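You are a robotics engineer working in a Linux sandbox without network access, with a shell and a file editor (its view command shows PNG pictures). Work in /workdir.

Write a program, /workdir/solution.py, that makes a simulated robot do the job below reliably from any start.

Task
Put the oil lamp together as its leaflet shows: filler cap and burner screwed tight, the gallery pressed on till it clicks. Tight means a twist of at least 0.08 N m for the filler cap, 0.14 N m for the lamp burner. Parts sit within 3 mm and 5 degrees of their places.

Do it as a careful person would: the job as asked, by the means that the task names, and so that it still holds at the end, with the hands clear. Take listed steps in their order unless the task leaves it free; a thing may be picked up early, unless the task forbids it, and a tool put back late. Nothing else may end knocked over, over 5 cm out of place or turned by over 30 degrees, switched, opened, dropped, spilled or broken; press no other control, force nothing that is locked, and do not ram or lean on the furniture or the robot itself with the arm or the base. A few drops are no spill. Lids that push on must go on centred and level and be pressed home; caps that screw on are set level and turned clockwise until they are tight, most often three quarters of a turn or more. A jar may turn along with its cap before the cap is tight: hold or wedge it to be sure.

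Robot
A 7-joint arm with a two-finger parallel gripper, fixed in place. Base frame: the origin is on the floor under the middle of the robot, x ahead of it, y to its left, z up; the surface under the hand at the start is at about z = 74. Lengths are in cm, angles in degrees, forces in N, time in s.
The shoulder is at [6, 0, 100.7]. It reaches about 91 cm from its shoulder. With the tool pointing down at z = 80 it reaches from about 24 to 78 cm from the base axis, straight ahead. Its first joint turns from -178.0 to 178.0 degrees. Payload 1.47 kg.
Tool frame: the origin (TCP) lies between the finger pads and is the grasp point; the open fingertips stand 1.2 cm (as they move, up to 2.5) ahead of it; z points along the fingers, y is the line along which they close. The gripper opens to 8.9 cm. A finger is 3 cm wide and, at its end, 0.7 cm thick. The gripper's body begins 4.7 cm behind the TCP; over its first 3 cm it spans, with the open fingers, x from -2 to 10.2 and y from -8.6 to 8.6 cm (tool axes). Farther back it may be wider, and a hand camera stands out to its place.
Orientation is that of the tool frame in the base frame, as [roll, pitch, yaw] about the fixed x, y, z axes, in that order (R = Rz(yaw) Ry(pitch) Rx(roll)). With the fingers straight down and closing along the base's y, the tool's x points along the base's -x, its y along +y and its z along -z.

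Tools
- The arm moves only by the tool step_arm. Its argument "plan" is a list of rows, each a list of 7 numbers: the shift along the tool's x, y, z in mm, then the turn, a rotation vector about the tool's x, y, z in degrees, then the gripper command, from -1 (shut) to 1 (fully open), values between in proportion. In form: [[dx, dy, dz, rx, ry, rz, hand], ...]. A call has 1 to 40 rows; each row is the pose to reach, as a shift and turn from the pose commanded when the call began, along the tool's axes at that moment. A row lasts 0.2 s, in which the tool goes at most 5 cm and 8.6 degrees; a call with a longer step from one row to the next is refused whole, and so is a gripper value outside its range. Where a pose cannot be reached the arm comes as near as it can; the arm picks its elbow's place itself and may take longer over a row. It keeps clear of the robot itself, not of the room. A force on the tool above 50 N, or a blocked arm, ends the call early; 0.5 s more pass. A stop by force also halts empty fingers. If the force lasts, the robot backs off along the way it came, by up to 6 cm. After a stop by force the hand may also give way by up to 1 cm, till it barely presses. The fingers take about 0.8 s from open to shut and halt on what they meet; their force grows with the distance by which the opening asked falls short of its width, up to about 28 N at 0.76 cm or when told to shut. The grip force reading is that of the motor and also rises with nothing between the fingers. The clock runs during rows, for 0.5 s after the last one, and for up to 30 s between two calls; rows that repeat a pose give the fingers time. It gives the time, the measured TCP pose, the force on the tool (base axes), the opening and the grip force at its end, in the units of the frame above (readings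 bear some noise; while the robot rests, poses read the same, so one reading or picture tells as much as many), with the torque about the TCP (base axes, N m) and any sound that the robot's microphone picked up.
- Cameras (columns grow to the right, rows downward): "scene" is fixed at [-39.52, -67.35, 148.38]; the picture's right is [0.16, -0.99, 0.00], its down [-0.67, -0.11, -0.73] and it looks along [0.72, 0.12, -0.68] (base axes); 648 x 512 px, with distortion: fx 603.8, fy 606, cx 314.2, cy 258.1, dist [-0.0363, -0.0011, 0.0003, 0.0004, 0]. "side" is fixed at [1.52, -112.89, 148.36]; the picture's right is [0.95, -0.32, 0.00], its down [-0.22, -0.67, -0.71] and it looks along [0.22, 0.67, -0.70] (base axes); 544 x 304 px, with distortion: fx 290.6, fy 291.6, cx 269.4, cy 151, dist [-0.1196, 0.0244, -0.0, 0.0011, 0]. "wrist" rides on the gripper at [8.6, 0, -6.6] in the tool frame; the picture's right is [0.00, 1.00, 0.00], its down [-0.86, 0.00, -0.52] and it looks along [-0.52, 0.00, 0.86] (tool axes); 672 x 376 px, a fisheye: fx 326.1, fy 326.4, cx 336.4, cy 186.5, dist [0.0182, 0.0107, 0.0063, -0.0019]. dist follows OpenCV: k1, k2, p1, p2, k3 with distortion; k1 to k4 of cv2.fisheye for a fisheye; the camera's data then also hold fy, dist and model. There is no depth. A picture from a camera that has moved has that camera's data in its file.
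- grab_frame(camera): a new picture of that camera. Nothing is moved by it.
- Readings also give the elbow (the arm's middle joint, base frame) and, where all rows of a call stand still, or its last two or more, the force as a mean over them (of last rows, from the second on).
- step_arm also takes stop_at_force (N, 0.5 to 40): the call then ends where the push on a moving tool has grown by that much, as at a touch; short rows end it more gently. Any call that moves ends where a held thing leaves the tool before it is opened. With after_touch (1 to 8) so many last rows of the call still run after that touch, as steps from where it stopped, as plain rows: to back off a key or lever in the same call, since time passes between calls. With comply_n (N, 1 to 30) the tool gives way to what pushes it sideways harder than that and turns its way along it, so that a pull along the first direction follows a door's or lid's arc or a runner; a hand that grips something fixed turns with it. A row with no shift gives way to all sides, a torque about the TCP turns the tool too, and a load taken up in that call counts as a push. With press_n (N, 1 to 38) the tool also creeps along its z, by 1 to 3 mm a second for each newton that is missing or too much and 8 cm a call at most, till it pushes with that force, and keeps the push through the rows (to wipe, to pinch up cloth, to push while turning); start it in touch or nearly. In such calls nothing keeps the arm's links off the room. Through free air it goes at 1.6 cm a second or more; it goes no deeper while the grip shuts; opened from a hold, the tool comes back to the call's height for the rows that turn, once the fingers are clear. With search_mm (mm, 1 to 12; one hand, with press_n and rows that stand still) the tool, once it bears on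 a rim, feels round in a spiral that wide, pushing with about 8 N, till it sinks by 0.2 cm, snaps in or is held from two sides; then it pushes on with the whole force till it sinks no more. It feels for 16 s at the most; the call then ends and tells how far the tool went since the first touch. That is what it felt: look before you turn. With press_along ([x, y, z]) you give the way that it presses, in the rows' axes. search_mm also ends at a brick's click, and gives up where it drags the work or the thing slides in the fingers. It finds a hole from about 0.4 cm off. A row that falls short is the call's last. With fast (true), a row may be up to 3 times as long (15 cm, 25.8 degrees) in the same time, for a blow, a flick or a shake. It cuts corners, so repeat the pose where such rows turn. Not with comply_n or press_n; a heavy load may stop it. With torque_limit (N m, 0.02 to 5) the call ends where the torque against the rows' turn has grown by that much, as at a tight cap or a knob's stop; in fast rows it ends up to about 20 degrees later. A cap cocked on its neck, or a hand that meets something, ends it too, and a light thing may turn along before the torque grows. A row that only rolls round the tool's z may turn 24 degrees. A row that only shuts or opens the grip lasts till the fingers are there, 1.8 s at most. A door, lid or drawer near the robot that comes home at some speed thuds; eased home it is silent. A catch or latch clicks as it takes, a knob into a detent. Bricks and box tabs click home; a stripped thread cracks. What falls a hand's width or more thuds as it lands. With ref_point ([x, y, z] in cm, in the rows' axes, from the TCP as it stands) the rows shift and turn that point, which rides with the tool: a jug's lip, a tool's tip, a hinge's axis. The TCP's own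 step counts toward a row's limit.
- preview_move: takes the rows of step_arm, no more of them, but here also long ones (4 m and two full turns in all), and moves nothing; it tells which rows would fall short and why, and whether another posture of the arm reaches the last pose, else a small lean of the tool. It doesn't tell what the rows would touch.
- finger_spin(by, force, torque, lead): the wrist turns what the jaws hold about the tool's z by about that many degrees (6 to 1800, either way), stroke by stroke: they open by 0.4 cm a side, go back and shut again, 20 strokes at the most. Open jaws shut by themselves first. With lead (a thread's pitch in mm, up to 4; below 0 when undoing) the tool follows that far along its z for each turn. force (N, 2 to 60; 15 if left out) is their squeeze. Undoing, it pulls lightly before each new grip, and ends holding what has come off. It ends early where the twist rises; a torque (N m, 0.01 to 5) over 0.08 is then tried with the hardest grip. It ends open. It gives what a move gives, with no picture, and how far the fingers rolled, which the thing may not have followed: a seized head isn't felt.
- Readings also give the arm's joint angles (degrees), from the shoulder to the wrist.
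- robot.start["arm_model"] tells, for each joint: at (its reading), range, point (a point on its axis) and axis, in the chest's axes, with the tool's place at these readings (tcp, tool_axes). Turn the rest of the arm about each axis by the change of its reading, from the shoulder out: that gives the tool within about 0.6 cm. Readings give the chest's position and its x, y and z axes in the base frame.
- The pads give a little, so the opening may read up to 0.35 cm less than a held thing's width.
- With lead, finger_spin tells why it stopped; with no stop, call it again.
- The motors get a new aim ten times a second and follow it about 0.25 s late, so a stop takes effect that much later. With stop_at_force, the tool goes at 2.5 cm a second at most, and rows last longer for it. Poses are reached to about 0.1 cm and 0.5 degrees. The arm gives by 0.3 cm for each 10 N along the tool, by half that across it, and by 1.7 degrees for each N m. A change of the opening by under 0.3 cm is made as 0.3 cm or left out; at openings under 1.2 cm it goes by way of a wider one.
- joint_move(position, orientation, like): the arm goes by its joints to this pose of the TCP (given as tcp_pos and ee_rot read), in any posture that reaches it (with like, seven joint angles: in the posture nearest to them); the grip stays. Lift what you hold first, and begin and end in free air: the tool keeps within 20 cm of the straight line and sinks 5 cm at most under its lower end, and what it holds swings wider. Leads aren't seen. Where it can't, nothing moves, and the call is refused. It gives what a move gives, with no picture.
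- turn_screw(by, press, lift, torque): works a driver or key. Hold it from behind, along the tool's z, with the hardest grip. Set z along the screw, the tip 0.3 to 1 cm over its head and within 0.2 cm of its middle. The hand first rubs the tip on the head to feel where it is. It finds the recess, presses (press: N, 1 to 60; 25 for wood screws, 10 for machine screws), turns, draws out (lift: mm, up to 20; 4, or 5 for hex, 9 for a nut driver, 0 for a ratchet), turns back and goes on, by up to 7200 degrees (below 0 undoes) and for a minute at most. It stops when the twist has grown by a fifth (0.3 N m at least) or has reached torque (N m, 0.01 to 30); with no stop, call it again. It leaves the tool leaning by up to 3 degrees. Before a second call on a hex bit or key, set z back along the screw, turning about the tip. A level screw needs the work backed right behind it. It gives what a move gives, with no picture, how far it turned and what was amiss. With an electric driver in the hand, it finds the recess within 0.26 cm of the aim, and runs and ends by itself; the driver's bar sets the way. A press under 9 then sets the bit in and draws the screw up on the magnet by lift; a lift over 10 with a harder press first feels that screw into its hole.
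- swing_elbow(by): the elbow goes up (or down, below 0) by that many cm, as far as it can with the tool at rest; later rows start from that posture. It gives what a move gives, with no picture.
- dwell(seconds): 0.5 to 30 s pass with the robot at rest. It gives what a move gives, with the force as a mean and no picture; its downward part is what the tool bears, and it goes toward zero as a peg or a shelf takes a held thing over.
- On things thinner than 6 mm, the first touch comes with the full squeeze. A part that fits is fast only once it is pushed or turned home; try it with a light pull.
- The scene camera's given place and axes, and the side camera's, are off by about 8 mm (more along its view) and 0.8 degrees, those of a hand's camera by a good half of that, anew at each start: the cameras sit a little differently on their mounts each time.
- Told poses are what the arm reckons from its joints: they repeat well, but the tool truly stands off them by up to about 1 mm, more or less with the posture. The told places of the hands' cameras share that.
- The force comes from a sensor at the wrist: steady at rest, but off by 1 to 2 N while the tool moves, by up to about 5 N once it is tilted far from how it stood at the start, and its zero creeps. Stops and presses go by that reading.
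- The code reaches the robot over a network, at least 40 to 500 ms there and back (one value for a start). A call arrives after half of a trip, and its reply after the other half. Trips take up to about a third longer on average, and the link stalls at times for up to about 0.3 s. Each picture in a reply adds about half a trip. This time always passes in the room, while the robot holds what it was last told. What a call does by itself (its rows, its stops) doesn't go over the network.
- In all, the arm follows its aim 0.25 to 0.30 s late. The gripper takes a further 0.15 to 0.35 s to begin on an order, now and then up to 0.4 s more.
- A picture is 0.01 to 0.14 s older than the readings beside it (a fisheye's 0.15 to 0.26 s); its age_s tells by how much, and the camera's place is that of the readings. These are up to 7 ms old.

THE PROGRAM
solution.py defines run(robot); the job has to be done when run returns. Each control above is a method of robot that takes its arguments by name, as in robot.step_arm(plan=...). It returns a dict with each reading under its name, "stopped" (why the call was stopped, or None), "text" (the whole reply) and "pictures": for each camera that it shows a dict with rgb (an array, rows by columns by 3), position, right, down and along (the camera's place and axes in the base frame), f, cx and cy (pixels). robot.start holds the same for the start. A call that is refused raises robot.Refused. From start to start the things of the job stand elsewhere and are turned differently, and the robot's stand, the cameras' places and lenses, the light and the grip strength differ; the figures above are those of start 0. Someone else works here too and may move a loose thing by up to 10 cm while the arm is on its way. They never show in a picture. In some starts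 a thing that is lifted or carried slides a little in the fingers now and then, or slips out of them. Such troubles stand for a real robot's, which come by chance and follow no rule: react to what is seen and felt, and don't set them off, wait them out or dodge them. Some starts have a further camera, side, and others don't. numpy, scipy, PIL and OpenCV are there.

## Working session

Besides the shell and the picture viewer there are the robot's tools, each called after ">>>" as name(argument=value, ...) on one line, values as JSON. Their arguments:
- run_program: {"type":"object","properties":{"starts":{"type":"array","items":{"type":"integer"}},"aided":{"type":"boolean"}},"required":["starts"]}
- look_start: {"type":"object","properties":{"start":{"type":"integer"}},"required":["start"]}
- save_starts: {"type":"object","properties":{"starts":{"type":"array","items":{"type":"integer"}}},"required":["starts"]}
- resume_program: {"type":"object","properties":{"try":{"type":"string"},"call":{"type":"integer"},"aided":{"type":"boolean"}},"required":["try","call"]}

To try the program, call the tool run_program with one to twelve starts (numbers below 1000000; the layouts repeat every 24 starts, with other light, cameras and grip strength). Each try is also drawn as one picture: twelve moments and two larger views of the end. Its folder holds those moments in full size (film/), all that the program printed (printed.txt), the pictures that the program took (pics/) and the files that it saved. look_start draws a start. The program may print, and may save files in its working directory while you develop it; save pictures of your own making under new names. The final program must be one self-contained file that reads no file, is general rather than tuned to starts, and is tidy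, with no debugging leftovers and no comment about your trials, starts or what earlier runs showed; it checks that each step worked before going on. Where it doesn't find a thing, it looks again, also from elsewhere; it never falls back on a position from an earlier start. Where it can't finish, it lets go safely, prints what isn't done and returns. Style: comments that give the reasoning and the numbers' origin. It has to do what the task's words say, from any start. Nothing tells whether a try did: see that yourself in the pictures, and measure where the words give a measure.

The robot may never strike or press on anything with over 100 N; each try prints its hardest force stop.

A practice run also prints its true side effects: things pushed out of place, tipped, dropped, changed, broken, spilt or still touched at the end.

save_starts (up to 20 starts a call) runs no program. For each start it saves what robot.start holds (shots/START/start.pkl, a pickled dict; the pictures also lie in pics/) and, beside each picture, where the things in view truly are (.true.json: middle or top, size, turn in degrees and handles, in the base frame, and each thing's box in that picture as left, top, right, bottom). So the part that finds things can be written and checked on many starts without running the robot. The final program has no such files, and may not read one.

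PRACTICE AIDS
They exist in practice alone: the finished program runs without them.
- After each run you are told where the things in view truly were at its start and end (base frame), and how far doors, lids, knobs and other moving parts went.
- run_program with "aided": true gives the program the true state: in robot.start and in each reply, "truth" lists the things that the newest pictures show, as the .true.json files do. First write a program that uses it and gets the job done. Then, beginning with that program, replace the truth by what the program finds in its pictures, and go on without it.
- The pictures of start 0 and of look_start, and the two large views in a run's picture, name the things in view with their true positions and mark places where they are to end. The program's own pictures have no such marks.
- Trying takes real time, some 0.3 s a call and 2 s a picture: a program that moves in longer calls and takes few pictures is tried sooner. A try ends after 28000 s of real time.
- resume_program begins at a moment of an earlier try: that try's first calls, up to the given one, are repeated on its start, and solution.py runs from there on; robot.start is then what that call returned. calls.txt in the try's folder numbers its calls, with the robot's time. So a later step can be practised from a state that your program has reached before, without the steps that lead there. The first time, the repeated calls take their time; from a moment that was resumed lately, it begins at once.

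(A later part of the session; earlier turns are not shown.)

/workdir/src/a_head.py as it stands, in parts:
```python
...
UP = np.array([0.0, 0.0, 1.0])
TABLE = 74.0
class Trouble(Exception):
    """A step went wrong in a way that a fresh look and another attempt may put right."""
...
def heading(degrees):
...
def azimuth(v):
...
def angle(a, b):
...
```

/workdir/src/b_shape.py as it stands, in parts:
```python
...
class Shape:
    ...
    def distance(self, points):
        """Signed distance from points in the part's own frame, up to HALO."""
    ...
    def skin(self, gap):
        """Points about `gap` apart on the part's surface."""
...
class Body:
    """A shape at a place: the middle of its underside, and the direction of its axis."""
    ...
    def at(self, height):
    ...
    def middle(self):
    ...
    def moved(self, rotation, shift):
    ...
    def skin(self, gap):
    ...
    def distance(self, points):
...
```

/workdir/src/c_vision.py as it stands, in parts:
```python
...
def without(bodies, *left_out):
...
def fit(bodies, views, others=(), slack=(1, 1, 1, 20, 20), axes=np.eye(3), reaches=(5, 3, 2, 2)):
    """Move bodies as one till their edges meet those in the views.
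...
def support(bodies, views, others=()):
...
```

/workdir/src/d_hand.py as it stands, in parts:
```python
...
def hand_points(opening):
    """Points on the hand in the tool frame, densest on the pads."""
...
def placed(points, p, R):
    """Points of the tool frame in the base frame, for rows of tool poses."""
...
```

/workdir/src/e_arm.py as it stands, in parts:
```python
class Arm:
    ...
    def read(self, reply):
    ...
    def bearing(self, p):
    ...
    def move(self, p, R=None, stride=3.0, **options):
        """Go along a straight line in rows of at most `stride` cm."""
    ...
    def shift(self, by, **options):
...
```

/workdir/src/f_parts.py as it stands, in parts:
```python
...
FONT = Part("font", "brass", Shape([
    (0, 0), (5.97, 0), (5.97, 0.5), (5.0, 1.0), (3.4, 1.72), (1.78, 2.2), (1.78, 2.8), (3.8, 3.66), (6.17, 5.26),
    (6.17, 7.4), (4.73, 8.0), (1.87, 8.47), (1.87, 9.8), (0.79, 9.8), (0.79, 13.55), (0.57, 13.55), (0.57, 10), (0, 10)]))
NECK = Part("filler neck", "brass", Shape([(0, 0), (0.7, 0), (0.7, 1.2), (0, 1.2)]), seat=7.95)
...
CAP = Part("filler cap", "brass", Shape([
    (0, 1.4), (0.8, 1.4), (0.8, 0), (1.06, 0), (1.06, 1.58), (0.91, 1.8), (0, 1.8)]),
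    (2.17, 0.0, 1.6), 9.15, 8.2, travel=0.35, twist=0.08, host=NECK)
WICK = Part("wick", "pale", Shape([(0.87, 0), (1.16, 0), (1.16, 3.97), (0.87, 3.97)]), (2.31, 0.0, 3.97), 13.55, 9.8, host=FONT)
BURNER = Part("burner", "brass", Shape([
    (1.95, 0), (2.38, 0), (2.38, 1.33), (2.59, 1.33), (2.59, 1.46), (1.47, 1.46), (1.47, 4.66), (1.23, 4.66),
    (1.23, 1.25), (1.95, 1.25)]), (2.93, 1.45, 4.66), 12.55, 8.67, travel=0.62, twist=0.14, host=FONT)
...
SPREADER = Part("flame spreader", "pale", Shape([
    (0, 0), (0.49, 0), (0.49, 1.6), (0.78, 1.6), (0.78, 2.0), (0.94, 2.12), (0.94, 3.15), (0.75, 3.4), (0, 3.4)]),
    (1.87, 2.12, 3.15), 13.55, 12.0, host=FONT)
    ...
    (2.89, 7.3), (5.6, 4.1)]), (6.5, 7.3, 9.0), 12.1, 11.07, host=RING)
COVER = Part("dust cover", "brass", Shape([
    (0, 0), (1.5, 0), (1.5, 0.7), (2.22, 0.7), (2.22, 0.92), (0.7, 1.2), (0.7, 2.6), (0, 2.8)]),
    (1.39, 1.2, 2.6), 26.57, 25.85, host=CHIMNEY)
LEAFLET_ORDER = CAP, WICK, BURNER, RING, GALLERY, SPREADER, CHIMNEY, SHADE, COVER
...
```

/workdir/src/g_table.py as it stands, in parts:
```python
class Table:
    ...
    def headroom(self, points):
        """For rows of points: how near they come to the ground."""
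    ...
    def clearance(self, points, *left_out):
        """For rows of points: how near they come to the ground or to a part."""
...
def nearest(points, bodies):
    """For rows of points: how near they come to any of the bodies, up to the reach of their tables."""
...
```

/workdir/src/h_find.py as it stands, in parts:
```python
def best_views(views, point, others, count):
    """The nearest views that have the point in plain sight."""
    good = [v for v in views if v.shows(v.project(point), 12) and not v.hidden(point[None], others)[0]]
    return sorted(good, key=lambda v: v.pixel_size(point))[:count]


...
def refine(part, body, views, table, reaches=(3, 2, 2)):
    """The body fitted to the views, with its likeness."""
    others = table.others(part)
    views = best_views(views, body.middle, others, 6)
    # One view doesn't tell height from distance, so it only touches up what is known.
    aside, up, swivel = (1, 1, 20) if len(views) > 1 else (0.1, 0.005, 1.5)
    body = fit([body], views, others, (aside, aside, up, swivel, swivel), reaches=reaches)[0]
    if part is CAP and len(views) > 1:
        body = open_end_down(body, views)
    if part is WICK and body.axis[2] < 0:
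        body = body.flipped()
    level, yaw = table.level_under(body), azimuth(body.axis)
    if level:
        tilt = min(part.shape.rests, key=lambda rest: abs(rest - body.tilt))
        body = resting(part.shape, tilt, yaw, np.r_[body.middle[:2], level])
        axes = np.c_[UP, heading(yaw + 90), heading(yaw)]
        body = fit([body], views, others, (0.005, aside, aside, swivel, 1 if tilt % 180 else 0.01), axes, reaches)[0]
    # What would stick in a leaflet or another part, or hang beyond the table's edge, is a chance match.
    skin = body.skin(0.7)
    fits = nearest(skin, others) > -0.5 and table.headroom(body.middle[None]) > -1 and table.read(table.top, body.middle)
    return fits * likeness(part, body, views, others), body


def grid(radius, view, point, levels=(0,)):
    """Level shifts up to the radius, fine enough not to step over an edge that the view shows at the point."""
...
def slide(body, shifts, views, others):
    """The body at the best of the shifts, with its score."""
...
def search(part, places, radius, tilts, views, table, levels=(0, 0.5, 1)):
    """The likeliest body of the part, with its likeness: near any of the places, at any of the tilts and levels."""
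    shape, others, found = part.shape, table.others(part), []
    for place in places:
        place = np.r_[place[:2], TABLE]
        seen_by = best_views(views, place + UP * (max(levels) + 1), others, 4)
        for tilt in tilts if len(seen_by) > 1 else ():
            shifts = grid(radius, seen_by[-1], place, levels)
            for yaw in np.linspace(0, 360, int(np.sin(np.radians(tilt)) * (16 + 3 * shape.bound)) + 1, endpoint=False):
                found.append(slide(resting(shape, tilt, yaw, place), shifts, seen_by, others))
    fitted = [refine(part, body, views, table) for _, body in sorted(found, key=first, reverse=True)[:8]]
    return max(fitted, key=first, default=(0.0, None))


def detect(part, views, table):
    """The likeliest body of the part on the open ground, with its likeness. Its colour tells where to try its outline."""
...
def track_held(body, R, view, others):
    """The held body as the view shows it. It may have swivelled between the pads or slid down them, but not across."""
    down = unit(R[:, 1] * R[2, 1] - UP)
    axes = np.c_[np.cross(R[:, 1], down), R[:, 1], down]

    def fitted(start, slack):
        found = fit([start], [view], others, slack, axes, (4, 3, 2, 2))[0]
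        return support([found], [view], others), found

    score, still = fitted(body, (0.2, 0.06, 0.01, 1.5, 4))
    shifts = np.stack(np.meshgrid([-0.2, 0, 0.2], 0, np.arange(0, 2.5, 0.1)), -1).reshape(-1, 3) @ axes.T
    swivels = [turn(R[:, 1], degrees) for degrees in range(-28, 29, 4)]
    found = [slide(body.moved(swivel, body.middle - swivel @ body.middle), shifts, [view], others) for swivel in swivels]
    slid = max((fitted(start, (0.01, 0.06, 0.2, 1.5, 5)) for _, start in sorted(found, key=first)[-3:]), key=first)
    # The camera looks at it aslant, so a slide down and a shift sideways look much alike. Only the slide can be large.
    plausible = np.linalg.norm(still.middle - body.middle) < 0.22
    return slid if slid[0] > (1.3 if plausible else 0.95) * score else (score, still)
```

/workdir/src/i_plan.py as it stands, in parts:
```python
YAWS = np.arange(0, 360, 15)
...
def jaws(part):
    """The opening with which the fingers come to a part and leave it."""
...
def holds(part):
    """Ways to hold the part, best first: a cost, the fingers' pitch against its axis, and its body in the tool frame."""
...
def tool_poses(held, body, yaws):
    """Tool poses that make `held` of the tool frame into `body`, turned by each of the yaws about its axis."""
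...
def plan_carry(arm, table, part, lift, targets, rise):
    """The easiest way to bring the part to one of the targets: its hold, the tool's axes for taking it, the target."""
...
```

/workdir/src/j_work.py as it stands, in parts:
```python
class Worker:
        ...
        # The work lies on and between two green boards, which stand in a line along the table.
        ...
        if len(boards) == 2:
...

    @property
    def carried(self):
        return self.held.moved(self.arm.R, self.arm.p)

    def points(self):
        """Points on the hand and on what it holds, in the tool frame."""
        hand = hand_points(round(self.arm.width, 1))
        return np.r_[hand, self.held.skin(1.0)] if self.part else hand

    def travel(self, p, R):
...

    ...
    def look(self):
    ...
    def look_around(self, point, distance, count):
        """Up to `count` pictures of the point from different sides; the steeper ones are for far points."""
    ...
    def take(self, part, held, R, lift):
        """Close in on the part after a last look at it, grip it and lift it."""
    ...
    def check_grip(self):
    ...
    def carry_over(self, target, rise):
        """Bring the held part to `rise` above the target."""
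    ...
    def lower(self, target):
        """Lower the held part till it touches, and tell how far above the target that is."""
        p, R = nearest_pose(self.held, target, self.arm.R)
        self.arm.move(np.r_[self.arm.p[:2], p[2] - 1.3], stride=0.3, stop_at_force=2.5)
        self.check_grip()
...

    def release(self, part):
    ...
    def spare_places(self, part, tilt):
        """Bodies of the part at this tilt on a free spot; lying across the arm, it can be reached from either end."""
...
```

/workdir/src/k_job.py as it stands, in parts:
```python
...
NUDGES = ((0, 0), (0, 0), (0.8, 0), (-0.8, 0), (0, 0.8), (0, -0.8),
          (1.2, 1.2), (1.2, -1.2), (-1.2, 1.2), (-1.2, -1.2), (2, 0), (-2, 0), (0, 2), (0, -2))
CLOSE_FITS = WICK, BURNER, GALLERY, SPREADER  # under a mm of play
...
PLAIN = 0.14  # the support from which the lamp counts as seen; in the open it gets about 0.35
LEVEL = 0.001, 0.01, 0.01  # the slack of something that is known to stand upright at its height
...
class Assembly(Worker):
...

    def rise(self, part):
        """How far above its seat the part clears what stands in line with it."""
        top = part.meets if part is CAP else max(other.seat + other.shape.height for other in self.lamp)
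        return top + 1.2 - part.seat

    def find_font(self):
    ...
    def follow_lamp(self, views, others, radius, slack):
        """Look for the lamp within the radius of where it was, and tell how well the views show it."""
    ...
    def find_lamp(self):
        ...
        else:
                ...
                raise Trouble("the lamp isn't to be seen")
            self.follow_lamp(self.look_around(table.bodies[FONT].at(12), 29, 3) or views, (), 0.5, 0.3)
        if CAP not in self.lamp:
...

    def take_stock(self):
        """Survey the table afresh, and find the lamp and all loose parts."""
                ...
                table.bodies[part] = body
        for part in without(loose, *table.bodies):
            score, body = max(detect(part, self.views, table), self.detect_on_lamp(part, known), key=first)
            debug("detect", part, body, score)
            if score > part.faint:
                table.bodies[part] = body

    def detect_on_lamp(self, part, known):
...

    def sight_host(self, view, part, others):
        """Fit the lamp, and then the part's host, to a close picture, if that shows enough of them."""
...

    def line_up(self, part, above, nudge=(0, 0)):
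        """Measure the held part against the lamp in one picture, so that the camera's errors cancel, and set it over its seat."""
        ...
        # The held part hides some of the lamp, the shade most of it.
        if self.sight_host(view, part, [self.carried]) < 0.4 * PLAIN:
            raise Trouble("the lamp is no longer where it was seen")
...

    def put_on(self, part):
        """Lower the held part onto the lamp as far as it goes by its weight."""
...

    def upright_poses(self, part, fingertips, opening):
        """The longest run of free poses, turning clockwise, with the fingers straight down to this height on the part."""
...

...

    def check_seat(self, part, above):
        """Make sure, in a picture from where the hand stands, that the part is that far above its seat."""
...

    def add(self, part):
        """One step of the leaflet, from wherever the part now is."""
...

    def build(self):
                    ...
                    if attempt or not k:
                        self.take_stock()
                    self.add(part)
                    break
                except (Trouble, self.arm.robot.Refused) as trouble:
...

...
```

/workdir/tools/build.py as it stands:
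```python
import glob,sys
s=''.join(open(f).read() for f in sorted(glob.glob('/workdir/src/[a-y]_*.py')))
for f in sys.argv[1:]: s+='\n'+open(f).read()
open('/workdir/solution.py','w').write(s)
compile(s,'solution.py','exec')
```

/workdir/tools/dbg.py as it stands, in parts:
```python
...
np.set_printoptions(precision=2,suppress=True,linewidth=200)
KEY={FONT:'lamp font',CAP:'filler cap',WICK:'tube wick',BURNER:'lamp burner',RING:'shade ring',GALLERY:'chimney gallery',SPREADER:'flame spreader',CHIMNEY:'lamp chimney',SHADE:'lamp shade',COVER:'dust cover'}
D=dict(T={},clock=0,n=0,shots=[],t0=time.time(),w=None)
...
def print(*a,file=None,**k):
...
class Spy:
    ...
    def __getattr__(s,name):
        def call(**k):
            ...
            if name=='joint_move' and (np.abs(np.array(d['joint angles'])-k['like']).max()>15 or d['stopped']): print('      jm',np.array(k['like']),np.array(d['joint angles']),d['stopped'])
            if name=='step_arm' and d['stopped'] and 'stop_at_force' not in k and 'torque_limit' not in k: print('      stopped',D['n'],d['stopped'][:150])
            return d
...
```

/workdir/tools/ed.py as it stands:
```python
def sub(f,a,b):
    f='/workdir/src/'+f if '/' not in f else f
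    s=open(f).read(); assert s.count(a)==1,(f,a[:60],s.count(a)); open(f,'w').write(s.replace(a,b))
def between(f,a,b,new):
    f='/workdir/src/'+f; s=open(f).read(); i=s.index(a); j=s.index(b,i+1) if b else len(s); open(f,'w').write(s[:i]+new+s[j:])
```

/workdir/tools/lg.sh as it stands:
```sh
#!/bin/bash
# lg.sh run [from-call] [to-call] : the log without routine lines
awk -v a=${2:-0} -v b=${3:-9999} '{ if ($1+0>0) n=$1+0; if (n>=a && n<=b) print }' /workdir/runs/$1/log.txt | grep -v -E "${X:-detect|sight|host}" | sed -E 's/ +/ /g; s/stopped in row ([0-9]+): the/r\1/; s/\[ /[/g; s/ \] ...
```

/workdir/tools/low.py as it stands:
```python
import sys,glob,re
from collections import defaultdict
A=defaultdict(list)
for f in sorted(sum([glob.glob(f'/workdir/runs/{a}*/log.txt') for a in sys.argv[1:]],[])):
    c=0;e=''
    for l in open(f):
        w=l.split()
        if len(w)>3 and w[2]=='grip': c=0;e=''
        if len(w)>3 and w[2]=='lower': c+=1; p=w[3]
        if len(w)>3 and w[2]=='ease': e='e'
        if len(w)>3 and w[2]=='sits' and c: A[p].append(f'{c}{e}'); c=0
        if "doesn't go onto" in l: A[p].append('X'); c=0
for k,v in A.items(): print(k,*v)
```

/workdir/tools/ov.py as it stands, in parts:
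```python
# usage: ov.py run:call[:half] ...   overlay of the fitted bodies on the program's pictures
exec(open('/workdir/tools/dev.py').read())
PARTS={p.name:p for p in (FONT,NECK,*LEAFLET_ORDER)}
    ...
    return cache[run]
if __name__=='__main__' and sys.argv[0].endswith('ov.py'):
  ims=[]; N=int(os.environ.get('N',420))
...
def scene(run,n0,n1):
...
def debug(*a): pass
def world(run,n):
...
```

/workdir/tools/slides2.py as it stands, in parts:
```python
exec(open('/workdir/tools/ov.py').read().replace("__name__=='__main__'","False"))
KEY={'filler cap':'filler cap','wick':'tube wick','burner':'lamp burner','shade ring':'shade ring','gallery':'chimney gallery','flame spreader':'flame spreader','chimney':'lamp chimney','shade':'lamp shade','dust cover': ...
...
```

```bash
cd /workdir; cat > /tmp/e3.py <<'E'
import sys; sys.path.insert(0,'/workdir/tools')
from ed import *
sub('h_find.py','''    """The nearest views that have the point in plain sight."""
''','''    """The nearest views that have the point in plain sight, but for what is right at it."""
    others = [body for body in others if body.distance(point) > 1]
''')
sub('h_find.py','''    skin = body.skin(0.7)
    fits = nearest(skin, others) > -0.5 and table.headroom(body.middle[None]) > -1 and table.read(table.top, body.middle)
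''','''    # The chimney, which is drawn solid, doesn't count.
    sticks = nearest(body.skin(0.7), [other for other in others if not other.shape.clear]) < -0.5
    fits = not sticks and table.headroom(body.middle[None]) > -1 and table.read(table.top, body.middle)
''')
sub('h_find.py','''    shifts = np.stack(np.meshgrid([-0.2, 0, 0.2], 0, np.arange(0, 2.5, 0.1)), -1).reshape(-1, 3) @ axes.T
''','''    if body.shape.clear:
        # Any rim seen through the glass would pass for its own, so a slide is left to be felt.
        return score, still
    shifts = np.stack(np.meshgrid([-0.2, 0, 0.2], 0, np.arange(0, 1.6, 0.1)), -1).reshape(-1, 3) @ axes.T
''')
sub('j_work.py','''        self.arm.move(np.r_[self.arm.p[:2], p[2] - 1.3], stride=0.3, stop_at_force=2.5)''','''        self.arm.move(np.r_[self.arm.p[:2], p[2] - 2.5], stride=0.3, stop_at_force=2.5)''')
between('k_job.py','    def put_on','    def upright_poses','''    def feel_in(self, part):
        """Lower the held part into its place; where it lands on a rim, feel for the hole or try a little aside."""
        arm, seat, rim = self.arm, part.travel, part.meets - part.seat
        self.line_up(part, rim + 0.6)
        for nudge in NUDGES:
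            self.line_up(part, rim + 0.4, nudge)
            above = seat + self.lower(self.seat(part, seat))
            debug("lower", part, self.carried, above - seat, arm.force, arm.stopped[:30])
            down = arm.R.T @ -UP
            if part.shape.clear and 0.2 < above - rim < 1:
                # It can't rest higher than on the rim, so it has slid down the fingers by that much.
                self.held, above = self.held.moved(np.eye(3), down * (above - rim)), rim
            if above > rim - 0.3 and part in CLOSE_FITS and down[2] > 0.8:
                # Feeling round for the hole takes 8 N, which only a part that hangs straight from the fingers bears.
                arm.run([(arm.p, arm.R)] * 3, press_n=3, search_mm=3, press_along=down.tolist())
            elif seat + 0.25 < above < rim - 0.3:
                # It is in, but rubs: let the hand give way sideways.
                arm.run([(arm.p, arm.R)] * int(6 + 10 * (above - seat)), press_n=4, comply_n=1, press_along=down.tolist())
            self.check_grip()
            if abs(self.carried.base[2] - self.seat(part, above).base[2]) > 0.01: debug("ease", part, self.carried, self.carried.base[2] - self.seat(part, seat).base[2], arm.force, arm.stopped[:60])
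            above = self.carried.base[2] - self.seat(part).base[2]
            if above < seat - 0.7:
                raise Trouble("it has gone past its place")
            # The chimney has too much play to jam: if it is halfway in, it is home and has slid in the fingers.
            if above < seat + (0.85 if part.shape.clear else 0.3):
                return
            # Giving way sideways, the hand doesn't drag the lamp along by a part that sticks.
            arm.shift(UP * max(rim + 0.6 - above, 0.5), stride=0.4, comply_n=1)
        raise Trouble("it doesn't go onto its place")

    def put_on(self, part):
        """Put the held part onto the lamp, as far as it goes without screwing or pressing."""
        self.carry_over(self.seat(part, part.travel), self.rise(part) - part.travel)
        clear = self.arm.p[2] + 0.5
        try:
            self.feel_in(part)
        except Trouble:
            if self.holding:
                self.arm.move(np.r_[self.arm.p[:2], clear], stride=0.4, comply_n=1)
            raise
        self.release(part)

''')
between('k_job.py','    def check_seat','    def add(','''    def sits(self, part, above, views):
        """Whether the views show the part that far above its seat."""
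        others = self.table.others(part)
        self.sight_host(views, part, [self.seat(part, above)])
        seat = self.table.bodies[part] = self.seat(part, above)
        body = slide(seat, np.arange(-0.3, 1.5, 0.08)[:, None] * UP, views, others)[1]
        body = fit([body], views, others, (0.05, 0.05, 0.3, 1, 1), reaches=(3, 2, 2))[0]
        score = support([body], views, others)
        debug("sits", part, body, score, body.base - seat.base, body.tilt, len(views))
        return score > 0.6 * part.faint and np.linalg.norm(body.base - seat.base) < 0.35 and body.tilt < 4

    def check_seat(self, part, above):
        """Make sure that the part is in its place: from where the hand stands, and in doubt from three sides."""
        if not self.sits(part, above, [self.look()]):
            views = self.look_around(self.seat(part).middle, 20 + part.shape.bound, 3)
            if not views or not self.sits(part, above, views):
                raise Trouble("it doesn't sit in its place")

''')
between('k_job.py','    def sight_host','    def line_up','''    def sight_host(self, views, part, others):
        """Fit the lamp, and then the part's host, to close pictures; tells how well they show the lamp."""
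        table = self.table
        score = self.follow_lamp(views, others, 0.8, 0.08)
        if score > PLAIN:
            host, others = table.bodies[part.host], table.others(part, part.host) + others
            slack = 0.1 if part is CAP else 0.03  # the font may have turned a little
            table.bodies[part.host] = fit([host], views, others, (slack, slack, *LEVEL), reaches=(3, 2, 2))[0]
            debug("host", part.host, table.bodies[part.host], support([table.bodies[part.host]], views, others), table.bodies[part.host].base - host.base)
        return score

''')
sub('k_job.py','self.sight_host(view, part, [self.carried])','self.sight_host([view], part, [self.carried])')
sub('k_job.py','''        for part in without(loose, *table.bodies):
            score, body = max(detect(part, self.views, table), self.detect_on_lamp(part, known), key=first)
            debug("detect", part, body, score)
''','''        missing = without(loose, *table.bodies)
        while missing:
            part = missing[0]
            score, body = max(detect(part, self.views, table), self.detect_on_lamp(part, known), key=first)
            if part.faint < score < 1.8 * part.faint:
                # A fair match may be another part of that colour, which then matches better.
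                rivals = [(*search(other, [body.middle], 1.2, {0}, self.views, table), other)
                          for other in missing[1:] if other.material == part.material]
                score, body, part = max([(score, body, part), *rivals], key=first)
            missing.remove(part)
            debug("detect", part, body, score)
''')
sub('k_job.py','''    def rise(self, part):
        """How far above its seat the part clears what stands in line with it."""
        top = part.meets if part is CAP else max(other.seat + other.shape.height for other in self.lamp)
        return top + 1.2 - part.seat
''','''    @property
    def height(self):
        return max(part.seat + part.shape.height for part in self.lamp)

    def rise(self, part):
        """How far above its seat the part clears what stands in line with it."""
        return (part.meets if part is CAP else self.height) + 1.2 - part.seat
''')
sub('k_job.py','self.look_around(table.bodies[FONT].at(12), 29, 3)','self.look_around(table.bodies[FONT].at(max(12, self.height - 8)), 29, 3)')
sub('k_job.py','''    def take_stock(self):''','''    def draw_near(self):
        """If the font stands so far out that upright fingers can't work on it, set it a little nearer."""
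        arm, table, font = self.arm, self.table, self.table.bodies[FONT]
        # With upright fingers over the gallery the arm is straight at 71 cm; the font is to stay within 5 cm of its place.
        beyond = np.linalg.norm((font.base - arm.shoulder)[:2]) - 68.5
        if beyond < 0 or len(self.lamp) > 2:
            return
        spots = [font.moved(np.eye(3), -max(3.5, beyond + 0.5) * heading(arm.bearing(font.base) + yaw)) for yaw in (0, 15, -15, 30, -30)]
        spots = [spot for spot in spots if table.clearance(spot.skin(1.0) + UP * 0.7, FONT, NECK) > 0.5]
        plan = plan_carry(arm, table, FONT, 0.7, spots[:1], 0.7)
        if plan:
            held, R, spot = plan
            debug("plan", FONT, None, azimuth(held.axis[[2, 0]] * [-1, 1]), held.base, angle(R[:, 2], -UP), spot.base - font.base)
            try:
                self.take(FONT, held, R, 0.7)
                arm.shift(spot.base - font.base, stride=0.5)
                self.lower(spot)
            finally:
                self.release(FONT)
                table.bodies[FONT] = Body(FONT.shape, np.r_[table.bodies[FONT].base[:2], TABLE])
            self.take_stock()

    def take_stock(self):''')
sub('k_job.py','''                        self.take_stock()
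                    self.add(part)''','''                        self.take_stock()
                        self.draw_near()
                    self.add(part)''')
sub('f_parts.py','''(0.57, 13.55), (0.57, 10), (0, 10)]))''','''(0.57, 13.55), (0.57, 10), (0, 10)]),
    (3.74, 8.5, 9.8))''')
sub('/workdir/tools/dbg.py',"'torque_limit' not in k:","'torque_limit' not in k and 'search_mm' not in k:")
E
python3 /tmp/e3.py; python3 tools/build.py tools/dbg.py; export OMP_NUM_THREADS=1 OPENBLAS_NUM_THREADS=1; cat > /tmp/a.py <<'E'
exec(open('/workdir/tools/ov.py').read().replace("__name__=='__main__'","False"))
run='031_start66'; w,s=world(run,222); L,S,V,C,T=scene(run,225,263); t=w.table
b=t.bodies.pop(BURNER,None); w.lamp=[FONT,NECK,CAP,WICK]; w.views=V
seat=w.seat(BURNER,BURNER.travel); print(seat.middle,T['lamp burner']['centre'])
sc,b=refine(BURNER,seat,V,t); print(sc,b.middle,b.tilt); sc,b=w.detect_on_lamp(BURNER,[BURNER]); print(sc,b.middle,b.tilt)
w,s=world(run,56); t=w.table; font=t.bodies[FONT]; arm=w.arm
print(len(holds(FONT)),[(round(c,1),p) for c,p,h in holds(FONT)[:5]])
spots = [font.moved(np.eye(3), -3.5 * heading(arm.bearing(font.base) + yaw)) for yaw in (0, 15, -15, 30, -30)]
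print([t.clearance(spot.skin(1.0) + UP * 0.7, FONT, NECK) for spot in spots]); p=plan_carry(arm,t,FONT,.7,spots[:1],.7); print(p[0].base,p[0].axis,p[1])
run='031_start53'; w,s=world(run,447); L,S,V,C,T=scene(run,449,492); t=w.table
b=t.bodies.pop(COVER,None); w.lamp=[FONT,NECK,*LEAFLET_ORDER[:-1]]; w.views=V
seat=w.seat(COVER); print(len(V),seat.middle,T['dust cover']['centre'])
sc,b=refine(COVER,seat,V,t); print(sc,b.middle,b.tilt); sc,b=w.detect_on_lamp(COVER,[COVER]); print(sc,b.middle,b.tilt)
E
python3 /tmp/a.py
```

```text
[ 44.039 -59.4    85.62 ] [43.9, -59.5, 85.6]
0.21189541400783896 [ 43.994 -59.473  85.525] 0.2137782190842292
-0.0 [ 42.257 -61.218  84.929] 1.3376874478266114
156 [(np.float64(1.3), 0), (np.float64(1.3), 0), (np.float64(1.3), 0), (np.float64(1.4), 0), (np.float64(1.4), 0)]
[np.float64(0.699988061710684), np.float64(0.699988061710684), np.float64(0.699988061710684), np.float64(0.699988061710684), np.float64(0.699988061710684)]
[-2.789  0.    10.825] [ 0.174  0.    -0.985] [[ 0.492 -0.866  0.087]
 [-0.853 -0.5   -0.15 ]
 [ 0.174  0.    -0.985]]
11 [ 68.36   -5.403 101.249] [68.5, -5.3, 101.2]
0.30375494827109595 [ 68.421  -5.394 101.214] 0.10292966479763314
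0.014056515696270443 [ 67.063  -6.682 101.221] 1.2485889146409632
```

```bash
cd /workdir; cat > /tmp/e4.py <<'E'
import sys; sys.path.insert(0,'/workdir/tools')
from ed import *
sub('h_find.py','''        place = np.r_[place[:2], TABLE]
        seen_by = best_views(views, place + UP * (max(levels) + 1), others, 4)
        for tilt in tilts if len(seen_by) > 1 else ():
            shifts = grid(radius, seen_by[-1], place, levels)
''','''        place = np.r_[place[:2], TABLE + levels[0]]
        seen_by = best_views(views, place + UP * 2, others, 4)
        for tilt in tilts if len(seen_by) > 1 else ():
            shifts = grid(radius, seen_by[-1], place, np.subtract(levels, levels[0]))
''')
E
python3 /tmp/e4.py; python3 tools/build.py tools/dbg.py; export OMP_NUM_THREADS=1 OPENBLAS_NUM_THREADS=1; time python3 /tmp/a.py | grep -v "^ *\[\["
```

```text
[ 44.039 -59.4    85.62 ] [43.9, -59.5, 85.6]
0.21189541400783896 [ 43.994 -59.473  85.525] 0.2137782190842292
0.2176869129178517 [ 43.979 -59.563  85.297] 0.5844374505155685
156 [(np.float64(1.3), 0), (np.float64(1.3), 0), (np.float64(1.3), 0), (np.float64(1.4), 0), (np.float64(1.4), 0)]
[np.float64(0.699988061710684), np.float64(0.699988061710684), np.float64(0.699988061710684), np.float64(0.699988061710684), np.float64(0.699988061710684)]
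[-2.789  0.    10.825] [ 0.174  0.    -0.985] [[ 0.492 -0.866  0.087]
 [-0.853 -0.5   -0.15 ]
 [ 0.174  0.    -0.985]]
11 [ 68.36   -5.403 101.249] [68.5, -5.3, 101.2]
0.30375494827109595 [ 68.421  -5.394 101.214] 0.10292966479763314
0.30994415037946677 [ 68.466  -5.401 101.21 ] 0.716105147678401
real	0m6.914s
user	0m6.216s
sys	0m0.843s
```

>>> run_program(starts=[56,60,61,62,63,66], aided=true)

```text
start 56: the program ran to its end; ended at 291 s after 226 calls; force stops 0; side effects: none; picture: runs/032_start56/film.png
truly, at the start (base frame, cm): lamp font middle [56.2, 43.0, 80.8], turned 33.0 degrees; tube wick middle [19.4, 60.8, 77.0], turned -71.0 degrees; shade ring middle [35.4, 64.9, 75.9], turned -52.0 degrees; flame spreader middle [44.9, 58.5, 76.7], turned 90.0 degrees; lamp chimney middle [73.1, 8.1, 82.2], turned -79.0 degrees; lamp shade middle [75.5, 31.8, 79.5], turned -69.0 degrees; dust cover middle [62.3, 17.5, 76.4], turned 63.0 degrees; filler cap middle [25.1, 61.6, 75.9], turned 175.0 degrees; lamp burner middle [29.5, 49.9, 77.3], turned 51.0 degrees; chimney gallery middle [40.5, 53.6, 76.5], turned 152.0 degrees
truly, at the end (base frame, cm): lamp font middle [56.2, 43.1, 80.8], turned 32.0 degrees; tube wick middle [19.4, 60.8, 77.0], turned -71.0 degrees; shade ring middle [35.4, 64.9, 75.9], turned -52.0 degrees; flame spreader middle [44.9, 58.5, 76.7], turned 90.0 degrees; lamp chimney middle [73.1, 8.1, 82.2], turned -79.0 degrees; lamp shade middle [75.5, 31.8, 79.5], turned -69.0 degrees; dust cover middle [62.3, 17.5, 76.4], turned 63.0 degrees; filler cap middle [60.2, 45.6, 83.4], turned 177.0 degrees; lamp burner middle [29.5, 49.9, 77.3], turned 51.0 degrees; chimney gallery middle [40.5, 53.6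, 76.5], turned 152.0 degrees; shade board middle [73.1, 24.5, 74.5], turned -48.0 degrees; oil lamp leaflet middle [92.1, 44.0, 87.3], turned -45.0 degrees; burner board middle [35.2, 57.8, 75.3], turned -52.0 degrees

start 60: the program ran to its end; ended at 763 s after 405 calls; force stops 0; side effects: none; picture: runs/032_start60/film.png
truly, at the start (base frame, cm): lamp font middle [68.3, -21.5, 80.8], turned -81.0 degrees; tube wick middle [52.9, 11.5, 77.0], turned -87.0 degrees; shade ring middle [73.0, 14.7, 75.9], turned 7.0 degrees; flame spreader middle [57.2, 13.8, 76.7], turned -62.0 degrees; lamp chimney middle [54.2, -57.5, 82.2], turned 98.0 degrees; lamp shade middle [67.1, -46.1, 79.5], turned 174.0 degrees; dust cover middle [54.6, -47.1, 76.4], turned -51.0 degrees; filler cap middle [61.7, 16.7, 75.9], turned -79.0 degrees; lamp burner middle [52.7, 2.7, 77.3], turned 83.0 degrees; chimney gallery middle [66.4, -0.8, 76.5], turned 42.0 degrees; shade board middle [60.4, -48.0, 74.5], turned -102.0 degrees
truly, at the end (base frame, cm): lamp font middle [68.3, -21.5, 80.8], turned -81.0 degrees; tube wick middle [68.4, -21.5, 85.8], turned -112.0 degrees; shade ring middle [68.3, -21.6, 85.1], turned -19.0 degrees; flame spreader middle [68.3, -21.5, 87.7], turned -92.0 degrees; lamp chimney middle [68.3, -21.6, 93.3], turned 126.0 degrees; lamp shade middle [68.3, -21.5, 89.6], turned -164.0 degrees; dust cover middle [68.4, -21.6, 101.2], turned -21.0 degrees; filler cap middle [69.1, -26.2, 83.1], turned -148.0 degrees; lamp burner middle [68.3, -21.5, 85.0], turned 71.0 degrees; chimney gallery middle [68.3, -21.5, 86.1], turned 35.0 degrees; burner board middle [64.5, 5.9, 75.3], turned -90.0 degrees

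start 61: the program ran to its end; ended at 717 s after 396 calls; force stops 0; side effects: none; picture: runs/032_start61/film.png
truly, at the start (base frame, cm): lamp font middle [34.2, -55.5, 80.8], turned -22.0 degrees; tube wick middle [57.6, -23.2, 77.0], turned -152.0 degrees; shade ring middle [64.6, -36.6, 75.9], turned -118.0 degrees; flame spreader middle [49.5, -29.8, 76.7], turned -58.0 degrees; lamp chimney middle [0.7, -76.0, 82.2], turned 63.0 degrees; lamp shade middle [23.8, -80.6, 79.5], turned 134.0 degrees; dust cover middle [11.0, -64.1, 76.4], turned -52.0 degrees; filler cap middle [55.0, -27.5, 75.9], turned -108.0 degrees; lamp burner middle [40.4, -31.7, 77.1], turned -81.0 degrees; chimney gallery middle [50.0, -43.2, 76.5], turned 26.0 degrees; burner board middle [54.2, -37.3, 75.3], turned -131.0 degrees
truly, at the end (base frame, cm): lamp font middle [34.3, -55.5, 80.8], turned -22.0 degrees; tube wick middle [34.3, -55.5, 85.8], turned 167.0 degrees; shade ring middle [34.3, -55.5, 85.1], turned -160.0 degrees; flame spreader middle [34.3, -55.5, 87.7], turned -97.0 degrees; lamp chimney middle [34.2, -55.4, 93.3], turned 105.0 degrees; lamp shade middle [34.3, -55.4, 89.6], turned 153.0 degrees; dust cover middle [34.2, -55.5, 101.2], turned -22.0 degrees; filler cap middle [38.6, -57.2, 83.0], turned 176.0 degrees; lamp burner middle [34.3, -55.5, 85.0], turned -28.0 degrees; chimney gallery middle [34.3, -55.5, 86.1], turned 16.0 degrees

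start 62: the program ran to its end; ended at 851 s after 497 calls; force stops 0; side effects: none; picture: runs/032_start62/film.png
truly, at the start (base frame, cm): lamp font middle [67.9, -15.2, 80.8], turned 115.0 degrees; tube wick middle [56.2, 9.5, 77.0], turned 121.0 degrees; shade ring middle [71.3, 17.5, 75.9], turned -106.0 degrees; flame spreader middle [55.8, 23.4, 75.9], turned -177.0 degrees; lamp chimney middle [56.5, -40.3, 82.2], turned -103.0 degrees; lamp shade middle [70.7, -42.8, 79.5], turned 143.0 degrees; dust cover middle [50.7, -50.0, 75.9], turned -91.0 degrees; filler cap middle [53.8, 17.2, 75.9], turned 132.0 degrees; lamp burner middle [55.1, 0.8, 77.3], turned -123.0 degrees; chimney gallery middle [65.0, 1.5, 76.5], turned -90.0 degrees; shade board middle [64.3, -39.9, 74.5], turned -87.0 degrees
truly, at the end (base frame, cm): lamp font middle [67.8, -15.2, 80.8], turned 112.0 degrees; tube wick middle [67.8, -15.2, 85.8], turned 98.0 degrees; shade ring middle [67.8, -15.2, 85.1], turned -142.0 degrees; flame spreader middle [61.7, 7.1, 75.9], turned 7.0 degrees; lamp chimney middle [56.5, -40.3, 82.2], turned -103.0 degrees; lamp shade middle [70.7, -42.8, 79.5], turned 143.0 degrees; dust cover middle [50.7, -50.0, 75.9], turned -91.0 degrees; filler cap middle [66.0, -10.8, 83.1], turned 35.0 degrees; lamp burner middle [67.8, -15.2, 85.0], turned -130.0 degrees; chimney gallery middle [67.8, -15.2, 86.1], turned -106.0 degrees; burner board middle [64.5, 10.0, 75.3], turned -90.0 degrees; shade board middle [64.3, -39.9, 74.5], turned -87.0 degrees; treat puzzle leaflet middle [91.9, 10.0, 87.3], turned -90.0 degrees; oil lamp leaflet middle [91.6, -41.1, 87.3], turned -90.0 degrees

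start 63: the program ran to its end; ended at 671 s after 391 calls; force stops 0; side effects: none; picture: runs/032_start63/film.png
truly, at the start (base frame, cm): lamp font middle [42.9, -57.0, 80.8], turned 123.0 degrees; tube wick middle [47.2, -26.8, 77.0], turned 144.0 degrees; shade ring middle [64.4, -33.0, 75.9], turned -131.0 degrees; flame spreader middle [53.9, -24.3, 76.7], turned -107.0 degrees; lamp chimney middle [9.8, -76.5, 82.2], turned -126.0 degrees; lamp shade middle [27.5, -73.4, 79.5], turned 49.0 degrees; dust cover middle [17.0, -57.1, 76.4], turned 125.0 degrees; filler cap middle [60.3, -18.3, 75.9], turned 0.0 degrees; lamp burner middle [43.9, -33.8, 77.3], turned -4.0 degrees; chimney gallery middle [55.1, -42.7, 76.5], turned 82.0 degrees
truly, at the end (base frame, cm): lamp font middle [42.9, -57.0, 80.8], turned 123.0 degrees; tube wick middle [42.9, -57.0, 85.8], turned 116.0 degrees; shade ring middle [42.9, -57.0, 85.1], turned -158.0 degrees; flame spreader middle [42.9, -57.0, 87.7], turned -150.0 degrees; lamp chimney middle [42.9, -57.0, 93.3], turned -94.0 degrees; lamp shade middle [42.9, -57.0, 89.6], turned 61.0 degrees; dust cover middle [42.9, -57.0, 101.2], turned 141.0 degrees; filler cap middle [40.3, -53.1, 83.0], turned 45.0 degrees; lamp burner middle [42.9, -57.0, 85.0], turned -3.0 degrees; chimney gallery middle [42.9, -57.0, 86.1], turned 76.0 degrees; burner board middle [57.4, -34.2, 75.3], turned -131.0 degrees

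start 66: the program ran to its end; ended at 929 s after 606 calls; force stops 0; side effects: none; picture: runs/032_start66/film.png
truly, at the start (base frame, cm): lamp font middle [43.9, -59.5, 80.8], turned 136.0 degrees; tube wick middle [58.0, -22.6, 77.0], turned 114.0 degrees; shade ring middle [68.5, -32.7, 75.9], turned 110.0 degrees; flame spreader middle [60.1, -48.1, 76.7], turned -6.0 degrees; lamp chimney middle [5.9, -67.3, 82.2], turned -159.0 degrees; lamp shade middle [18.1, -79.0, 79.5], turned -26.0 degrees; dust cover middle [11.7, -61.6, 76.4], turned 40.0 degrees; filler cap middle [52.4, -15.7, 74.9], turned -120.0 degrees; lamp burner middle [40.7, -30.4, 77.1], turned 79.0 degrees; chimney gallery middle [50.6, -41.3, 76.5], turned -135.0 degrees; burner board middle [56.2, -35.0, 75.3], turned -135.0 degrees
truly, at the end (base frame, cm): lamp font middle [42.0, -56.5, 80.8], turned 134.0 degrees; tube wick middle [42.0, -56.5, 85.8], turned 88.0 degrees; shade ring middle [41.9, -56.5, 85.1], turned 78.0 degrees; flame spreader middle [59.4, -38.3, 75.8], turned 3.0 degrees; lamp chimney middle [5.9, -67.3, 82.2], turned -159.0 degrees; lamp shade middle [18.1, -79.0, 79.5], turned -26.0 degrees; dust cover middle [11.7, -61.6, 76.4], turned 40.0 degrees; filler cap middle [38.7, -53.1, 83.1], turned -69.0 degrees; lamp burner middle [42.0, -56.5, 85.0], turned 159.0 degrees; chimney gallery middle [42.0, -56.5, 86.1], turned -147.0 degrees; burner board middle [56.2, -35.0, 75.3], turned -135.0 degrees; oil lamp leaflet middle [41.6, -87.5, 87.3], turned -134.0 degrees; shade board middle [17.5, -71.6, 74.5], turned -139.0 degrees; treat puzzle leaflet middle [75.6, -54.3, 87.3], turned -135.0 degrees
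```

```bash
cd /workdir; python3 tools/tr.py 032 2 | cut -c1-140; python3 tools/low.py 032
```

```text
== 032_start56 226 calls 60 pics 337 s real 52 cpu
   90 131s lower cap e[0.03 -0.12 0.01] tilt 0/0 -0.04 [-0.1 0.2 0.5] stopped in row 5: the force on
   93 134s sits cap e[0.1 -0.01 0.26] tilt 1/0 0.12 [-0. -0.02 0.21] 0.70 1
   filler cap: no free way for the hand
   filler cap: no free way for the hand
   filler cap: no free way for the hand
   filler cap: no free way for the hand
   Not done: filler cap, wick, burner, shade ring, gallery, flame spreader, chimney, shade, dust cover
== 032_start60 405 calls 76 pics 871 s real 130 cpu
   112 210s plan wick True 0.00 [0. 0. 3.76] 0.00
   118 221s hover wick e[-8.81 3.02 -0.01] tilt 0/0 0.00
   wick: it is no longer where it was seen
   374 710s sits shade e[0.07 0.01 0.02] tilt 0/0 0.34 [0. 0.05 0.05] 0.14 1
   374 710s plan cover True 10.00 [-0.73 0. 3.97] 10.00
   jm [21.91 -8.79 -43.49 139.13 -10.33 -12.33 1.59] [24.7 -9.3 -42.8 139.2 5.4 -12. -12.1] None
== 032_start61 396 calls 74 pics 833 s real 138 cpu
   271 471s press gallery 27 [0.02 -0.05 -0.13] 3.73 [-0.7 0.9 26.6] snap
   stopped 272 stopped in row 4: the held thing left the tool; the commanded pose is now the measured one
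== 032_start62 497 calls 96 pics 868 s real 103 cpu
   277 501s grip spreader 1.84
   279 502s held spreader e[0.07 -0.14 -0.06] tilt 89/90 T[0.16 -0.06 0.02] 0.33 [-0.02 -0.06 0.01] 1.47
   flame spreader: it can't be put there as it lies in the fingers
   353 618s hover spreader e[5.86 -22.13 11.45] tilt 27/90 0.27
   356 624s grip spreader 0.00
   flame spreader: the fingers didn't close on it as planned
   422 731s hover spreader e[5.6 -21.65 11.77] tilt 29/90 0.17
   425 737s grip spreader 0.00
   flame spreader: the fingers didn't close on it as planned
   490 838s hover spreader e[6.31 -22.47 11.61] tilt 26/90 0.20
   493 844s grip spreader 0.00
   flame spreader: the fingers didn't close on it as planned
   Not done: flame spreader, chimney, shade, dust cover
== 032_start63 391 calls 72 pics 775 s real 125 cpu
== 032_start66 606 calls 118 pics 997 s real 156 cpu
   367 584s press gallery 22 [-0.09 -0.01 -0.17] 4.08 [-1.4 0.7 21.1] snap
   stopped 368 stopped in row 4: the held thing left the tool; the commanded pose is now the measured one
   388 611s plan spreader True 0.00 [0. 0. 4.53] 20.21
   393 638s hover spreader e[0.75 -10.2 0.9] tilt 0/77 0.00
   flame spreader: it is no longer where it was seen
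   459 730s hover spreader e[-16.59 -18.21 11.68] tilt 15/77 0.23
   462 735s grip spreader 0.00
   flame spreader: the fingers didn't close on it as planned
   529 826s hover spreader e[-17.07 -18.55 11.74] tilt 30/77 0.18
   532 831s grip spreader 0.00
   flame spreader: the fingers didn't close on it as planned
   599 918s hover spreader e[-17.17 -18.58 11.56] tilt 29/77 0.15
   602 923s grip spreader 0.00
   flame spreader: the fingers didn't close on it as planned
   Not done: flame spreader, chimney, shade, dust cover
cap 7 1 3 1 1 1
wick 1 1 1 1 1e
burner 1 1e 1e 1 1e
ring 1e 1 1 1 1e
gallery 1 1 1 1e 1e
spreader 1e 1e 1
chimney 1 1 1
shade 1 1 1
cover 1 1 1
```

```bash
cd /workdir; X="zzz" tools/lg.sh 032_start62 255 356 | grep -vE "sight|host|press" | cut -c1-130; X="zzz" tools/lg.sh 032_start66 394 460 | grep -vE "sight|host|press" | cut -c1-130;  X="zzz" tools/lg.sh 032_start56 55 95 | cut -c1-130 | grep -v sight
```

```text
256 460s sits gallery e[-0.01 0.01 -0.14] tilt 0/0 0.34 [-0.01 0.02 -0.14] 0.25 1
270 483s inspect spreader e[0.07 -0.13 -0.02] tilt 86/90 0.30
270 483s plan spreader False 70.00 [-1.68 0. 2.8] 16.32
274 495s hover spreader e[0.04 -0.12 -0.02] tilt 87/90 0.27
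277 501s grip spreader 1.84
279 502s held spreader e[0.07 -0.14 -0.06] tilt 89/90 T[0.16 -0.06 0.02] 0.33 [-0.02 -0.06 0.01] 1.47
flame spreader: it can't be put there as it lies in the fingers
281 505s held spreader e[0.04 -0.11 -0.08] tilt 88/90 T[0.14 -0.03 0.05] 0.28 [-0.01 0.01 0.] 0.14
287 515s held spreader e[-0.03 0.01 -0.01] tilt 90/91 T[0.02 -0.03 0.01] 0.25 [-0.05 0.06 0.01] 0.17
331 575s detect spreader e[6.04 -22.76 11.66] tilt 30/90 0.22
348 605s inspect spreader e[5.97 -22.71 11.45] tilt 27/90 0.22
348 605s plan spreader True 20.00 [-1.3 0. 4.78] 7.02
353 618s hover spreader e[5.86 -22.13 11.45] tilt 27/90 0.27
356 624s grip spreader 0.00
flame spreader: the fingers didn't close on it as planned
436 690s detect spreader e[-17.25 -17.83 11.86] tilt 15/77 0.29
454 717s inspect spreader e[-17.19 -17.98 11.68] tilt 16/77 0.19
454 717s plan spreader True 0.00 [-1.2 0. 4.73] 16.02
459 730s hover spreader e[-16.59 -18.21 11.68] tilt 15/77 0.23
 56 97s held cap e[0.04 -0.08 -0.04] tilt 1/0 T[-0. 0.09 0.04] 0.41 [0.01 0.02 0.] 0.76
 61 102s held cap e[0.01 -0.06 -0.04] tilt 1/1 T[-0.03 0.05 0.03] 0.28 [0.03 -0.04 0.] 1.07
 61 102s host neck at[60.14 45.52 82.55] tilt 0 0.14 [-0.02 0.01 0.]
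 64 105s held cap e[0.05 -0.07 -0.04] tilt 0/2 T[0.01 0.09 0.04] 0.30 [-0.02 0. -0.] 0.17
 64 105s host neck at[60.21 45.58 82.55] tilt 0 0.16 [0.08 0.07 -0.]
 66 107s lower cap e[0.05 -0.03 -0.01] tilt 0/2 0.34 [-0.7 -0.9 -0.2] r5 force on
 68 109s held cap e[0.06 -0.04 0.01] tilt 0/2 T[0.03 0.06 -0.] 0.28 [-0.02 0.01 -0.] 0.10
 68 109s host neck at[60.25 45.59 82.55] tilt 0 0.18 [0.03 0.02 -0.]
 70 111s lower cap e[0.03 -0.08 -0.04] tilt 0/2 0.41 [-0.4 -0.9 0.2] r4 force on
 72 112s held cap e[-0.01 -0.07 -0.01] tilt 0/2 T[-0.04 0.06 0.01] 0.30 [0.03 0.01 0.] 0.42
 72 112s host neck at[60.28 45.58 82.55] tilt 0 0.15 [0.01 0.01 -0.]
 74 115s lower cap e[0.07 -0.05 0.01] tilt 0/2 0.36 [0.3 -0.4 -0.1] r4 force on
 76 116s held cap e[0.06 -0.02 -0.] tilt 0/2 T[0.04 0.05 0.01] 0.28 [-0.02 -0. -0.] 0.14
 76 116s host neck at[60.28 45.6 82.55] tilt 0 0.17 [0.01 -0. -0.]
 78 119s lower cap e[0.04 -0.08 0.01] tilt 0/2 0.46 [-0.5 -0.6 0.3] r4 force on
 80 120s held cap e[0.03 -0.04 -0.03] tilt 0/2 T[0. 0.05 0.03] 0.28 [-0. -0.03 -0.] 0.39
 80 120s host neck at[60.27 45.63 82.55] tilt 0 0.15 [-0.01 0.01 -0.]
 82 123s lower cap e[0.06 -0.03 0.03] tilt 0/2 0.38 [-0.5 -0.6 0.1] r4 force on
 84 124s held cap e[-0.01 -0.03 -0.02] tilt 0/2 T[-0.03 0.02 0.02] 0.29 [-0.01 0.02 -0.] 0.41
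 84 124s host neck at[60.25 45.59 82.55] tilt 0 0.19 [-0.01 -0.01 0.]
 86 127s lower cap e[-0. -0.09 0.04] tilt 0/2 0.39 [-0.1 -0.7 0.4] r4 force on
 88 128s held cap e[0.02 -0.05 -0.04] tilt 0/2 T[-0.02 0.05 0.04] 0.28 [0.02 0.03 0.] 0.16
 88 128s host neck at[60.3 45.58 82.55] tilt 0 0.17 [0.02 0.01 -0.]
 90 131s lower cap e[0.03 -0.12 0.01] tilt 0/0 -0.04 [-0.1 0.2 0.5] r5 force on
 93 134s host neck at[60.31 45.61 82.55] tilt 0 0.00 [0. 0. 0.]
 93 134s sits cap e[0.1 -0.01 0.26] tilt 1/0 0.12 [-0. -0.02 0.21] 0.70 1
filler cap: no free way for the hand
```

```bash
cd /workdir; export OMP_NUM_THREADS=1 OPENBLAS_NUM_THREADS=1; cat > /tmp/a.py <<'E'
exec(open('/workdir/tools/ov.py').read().replace("__name__=='__main__'","False"))
run='032_start62'; w,s=world(run,279); t=w.table
m=s['marks'][0]; b=Body(SPREADER.shape,*m[2:]); held=b.moved(s['R'].T,-s['R'].T@s['p']); print(held.base,held.axis,azimuth(held.axis[[2, 0]] * [-1, 1]))
target=w.spare_places(SPREADER,0)[0]; print(target.base)
p,R=tool_poses(held,target,YAWS); print(R[0,2,2]); hand=hand_points(jaws(SPREADER)); P=placed(hand,p,R); print(t.headroom(P)); print(hand[P[0,:,2].argmin()])
for c,pi,h in holds(SPREADER):
    if pi==70: p,R=tool_poses(h,target,YAWS[:1]); print(round(c,2),h.base,t.headroom(placed(hand,p,R)),end='; ')
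print()
for run,a,z in ('032_start62',290,331),('032_start66',395,436):
    w,s=world(run,z); L,S,V,C,T=scene(run,a,z); t=w.table; t.bodies.pop(SPREADER,None)
    sc,b=detect(SPREADER,V,t); print(sc,b.middle,b.tilt,T['flame spreader']['centre'])
E
python3 /tmp/a.py
```

```text
[-1.647 -0.062  2.775] [ 0.948 -0.    -0.319] 71.42258715882147
[61.695  7.079 75.   ]
-0.3185856547380395
[-21.323 -21.011 -16.011  -6.386  -1.104  -1.104  -1.104  -1.104  -1.104  -1.104  -1.104  -0.104  -0.104  -0.104  -1.104  -1.104  -1.104  -1.104  -0.104  -1.104  -1.104
  -5.886 -16.011 -21.324]
[-6.5  2.5 -8.2]
3.13 [-2.476  0.     2.601] [-17.939]; 3.13 [-2.476  0.     2.301] [-17.729]; 3.13 [-2.476  0.     1.701] [-16.371]; 3.16 [-2.876  0.     2.601] [-17.563]; 3.16 [-2.876  0.     2.301] [-16.728]; 3.16 [-2.876  0.     1.701] [-15.996]; 3.16 [-2.076  0.     2.601] [-19.065]; 3.16 [-2.076  0.     2.301] [-18.417]; 3.16 [-2.076  0.     1.701] [-17.372]; 3.22 [-2.476  0.     2.801] [-18.683]; 3.25 [-2.876  0.     2.801] [-17.494]; 3.25 [-2.076  0.     2.801] [-19.184]; 3.27 [-1.676  0.     2.601] [-19.628]; 3.27 [-1.676  0.     2.301] [-18.793]; 3.27 [-1.676  0.     1.701] [-18.061]; 3.27 [-3.276  0.     2.601] [-16.999]; 3.27 [-3.276  0.     2.301] [-16.352]; 3.27 [-3.276  0.     1.701] [-15.307]; 3.35 [-3.276  0.     2.801] [-17.119]; 3.37 [-1.676  0.     2.801] [-19.56]; 3.71 [-2.476  0.     3.001] [-18.739]; 3.74 [-2.876  0.     3.001] [-18.363]; 3.74 [-2.076  0.     3.001] [-19.74]; 3.84 [-3.276  0.     3.001] [-17.675]; 3.86 [-1.676  0.     3.001] [-20.429]; 4.04 [-1.276  0.     2.601] [-20.004]; 4.04 [-1.276  0.     2.301] [-19.919]; 4.04 [-1.276  0.     1.701] [-18.437]; 4.04 [-3.676  0.     2.801] [-16.618]; 4.04 [-3.676  0.     2.601] [-15.874]; 4.04 [-3.676  0.     2.301] [-15.664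]; 4.04 [-3.676  0.     1.701] [-14.306]; 4.27 [-1.276  0.     2.801] [-20.81]; 4.41 [-3.676  0.     3.001] [-16.674]; 5.2 [-1.276  0.     3.001] [-20.805]; 5.46 [-2.476  0.     3.201] [-19.421]; 5.49 [-2.876  0.     3.201] [-18.295]; 5.49 [-2.076  0.     3.201] [-19.984]; 5.58 [-3.276  0.     3.201] [-17.919]; 5.58 [-1.676  0.     3.201] [-20.36]; 5.99 [-3.676  0.     3.201] [-17.356]; 
0.06580929169412039 [61.586  8.002 76.7  ] 0.00011546479740566668 [61.7, 7.1, 75.9]
0.05978718022959424 [ 76.385 -40.112  75.819] 9.483317219492937 [59.4, -38.3, 75.8]
```

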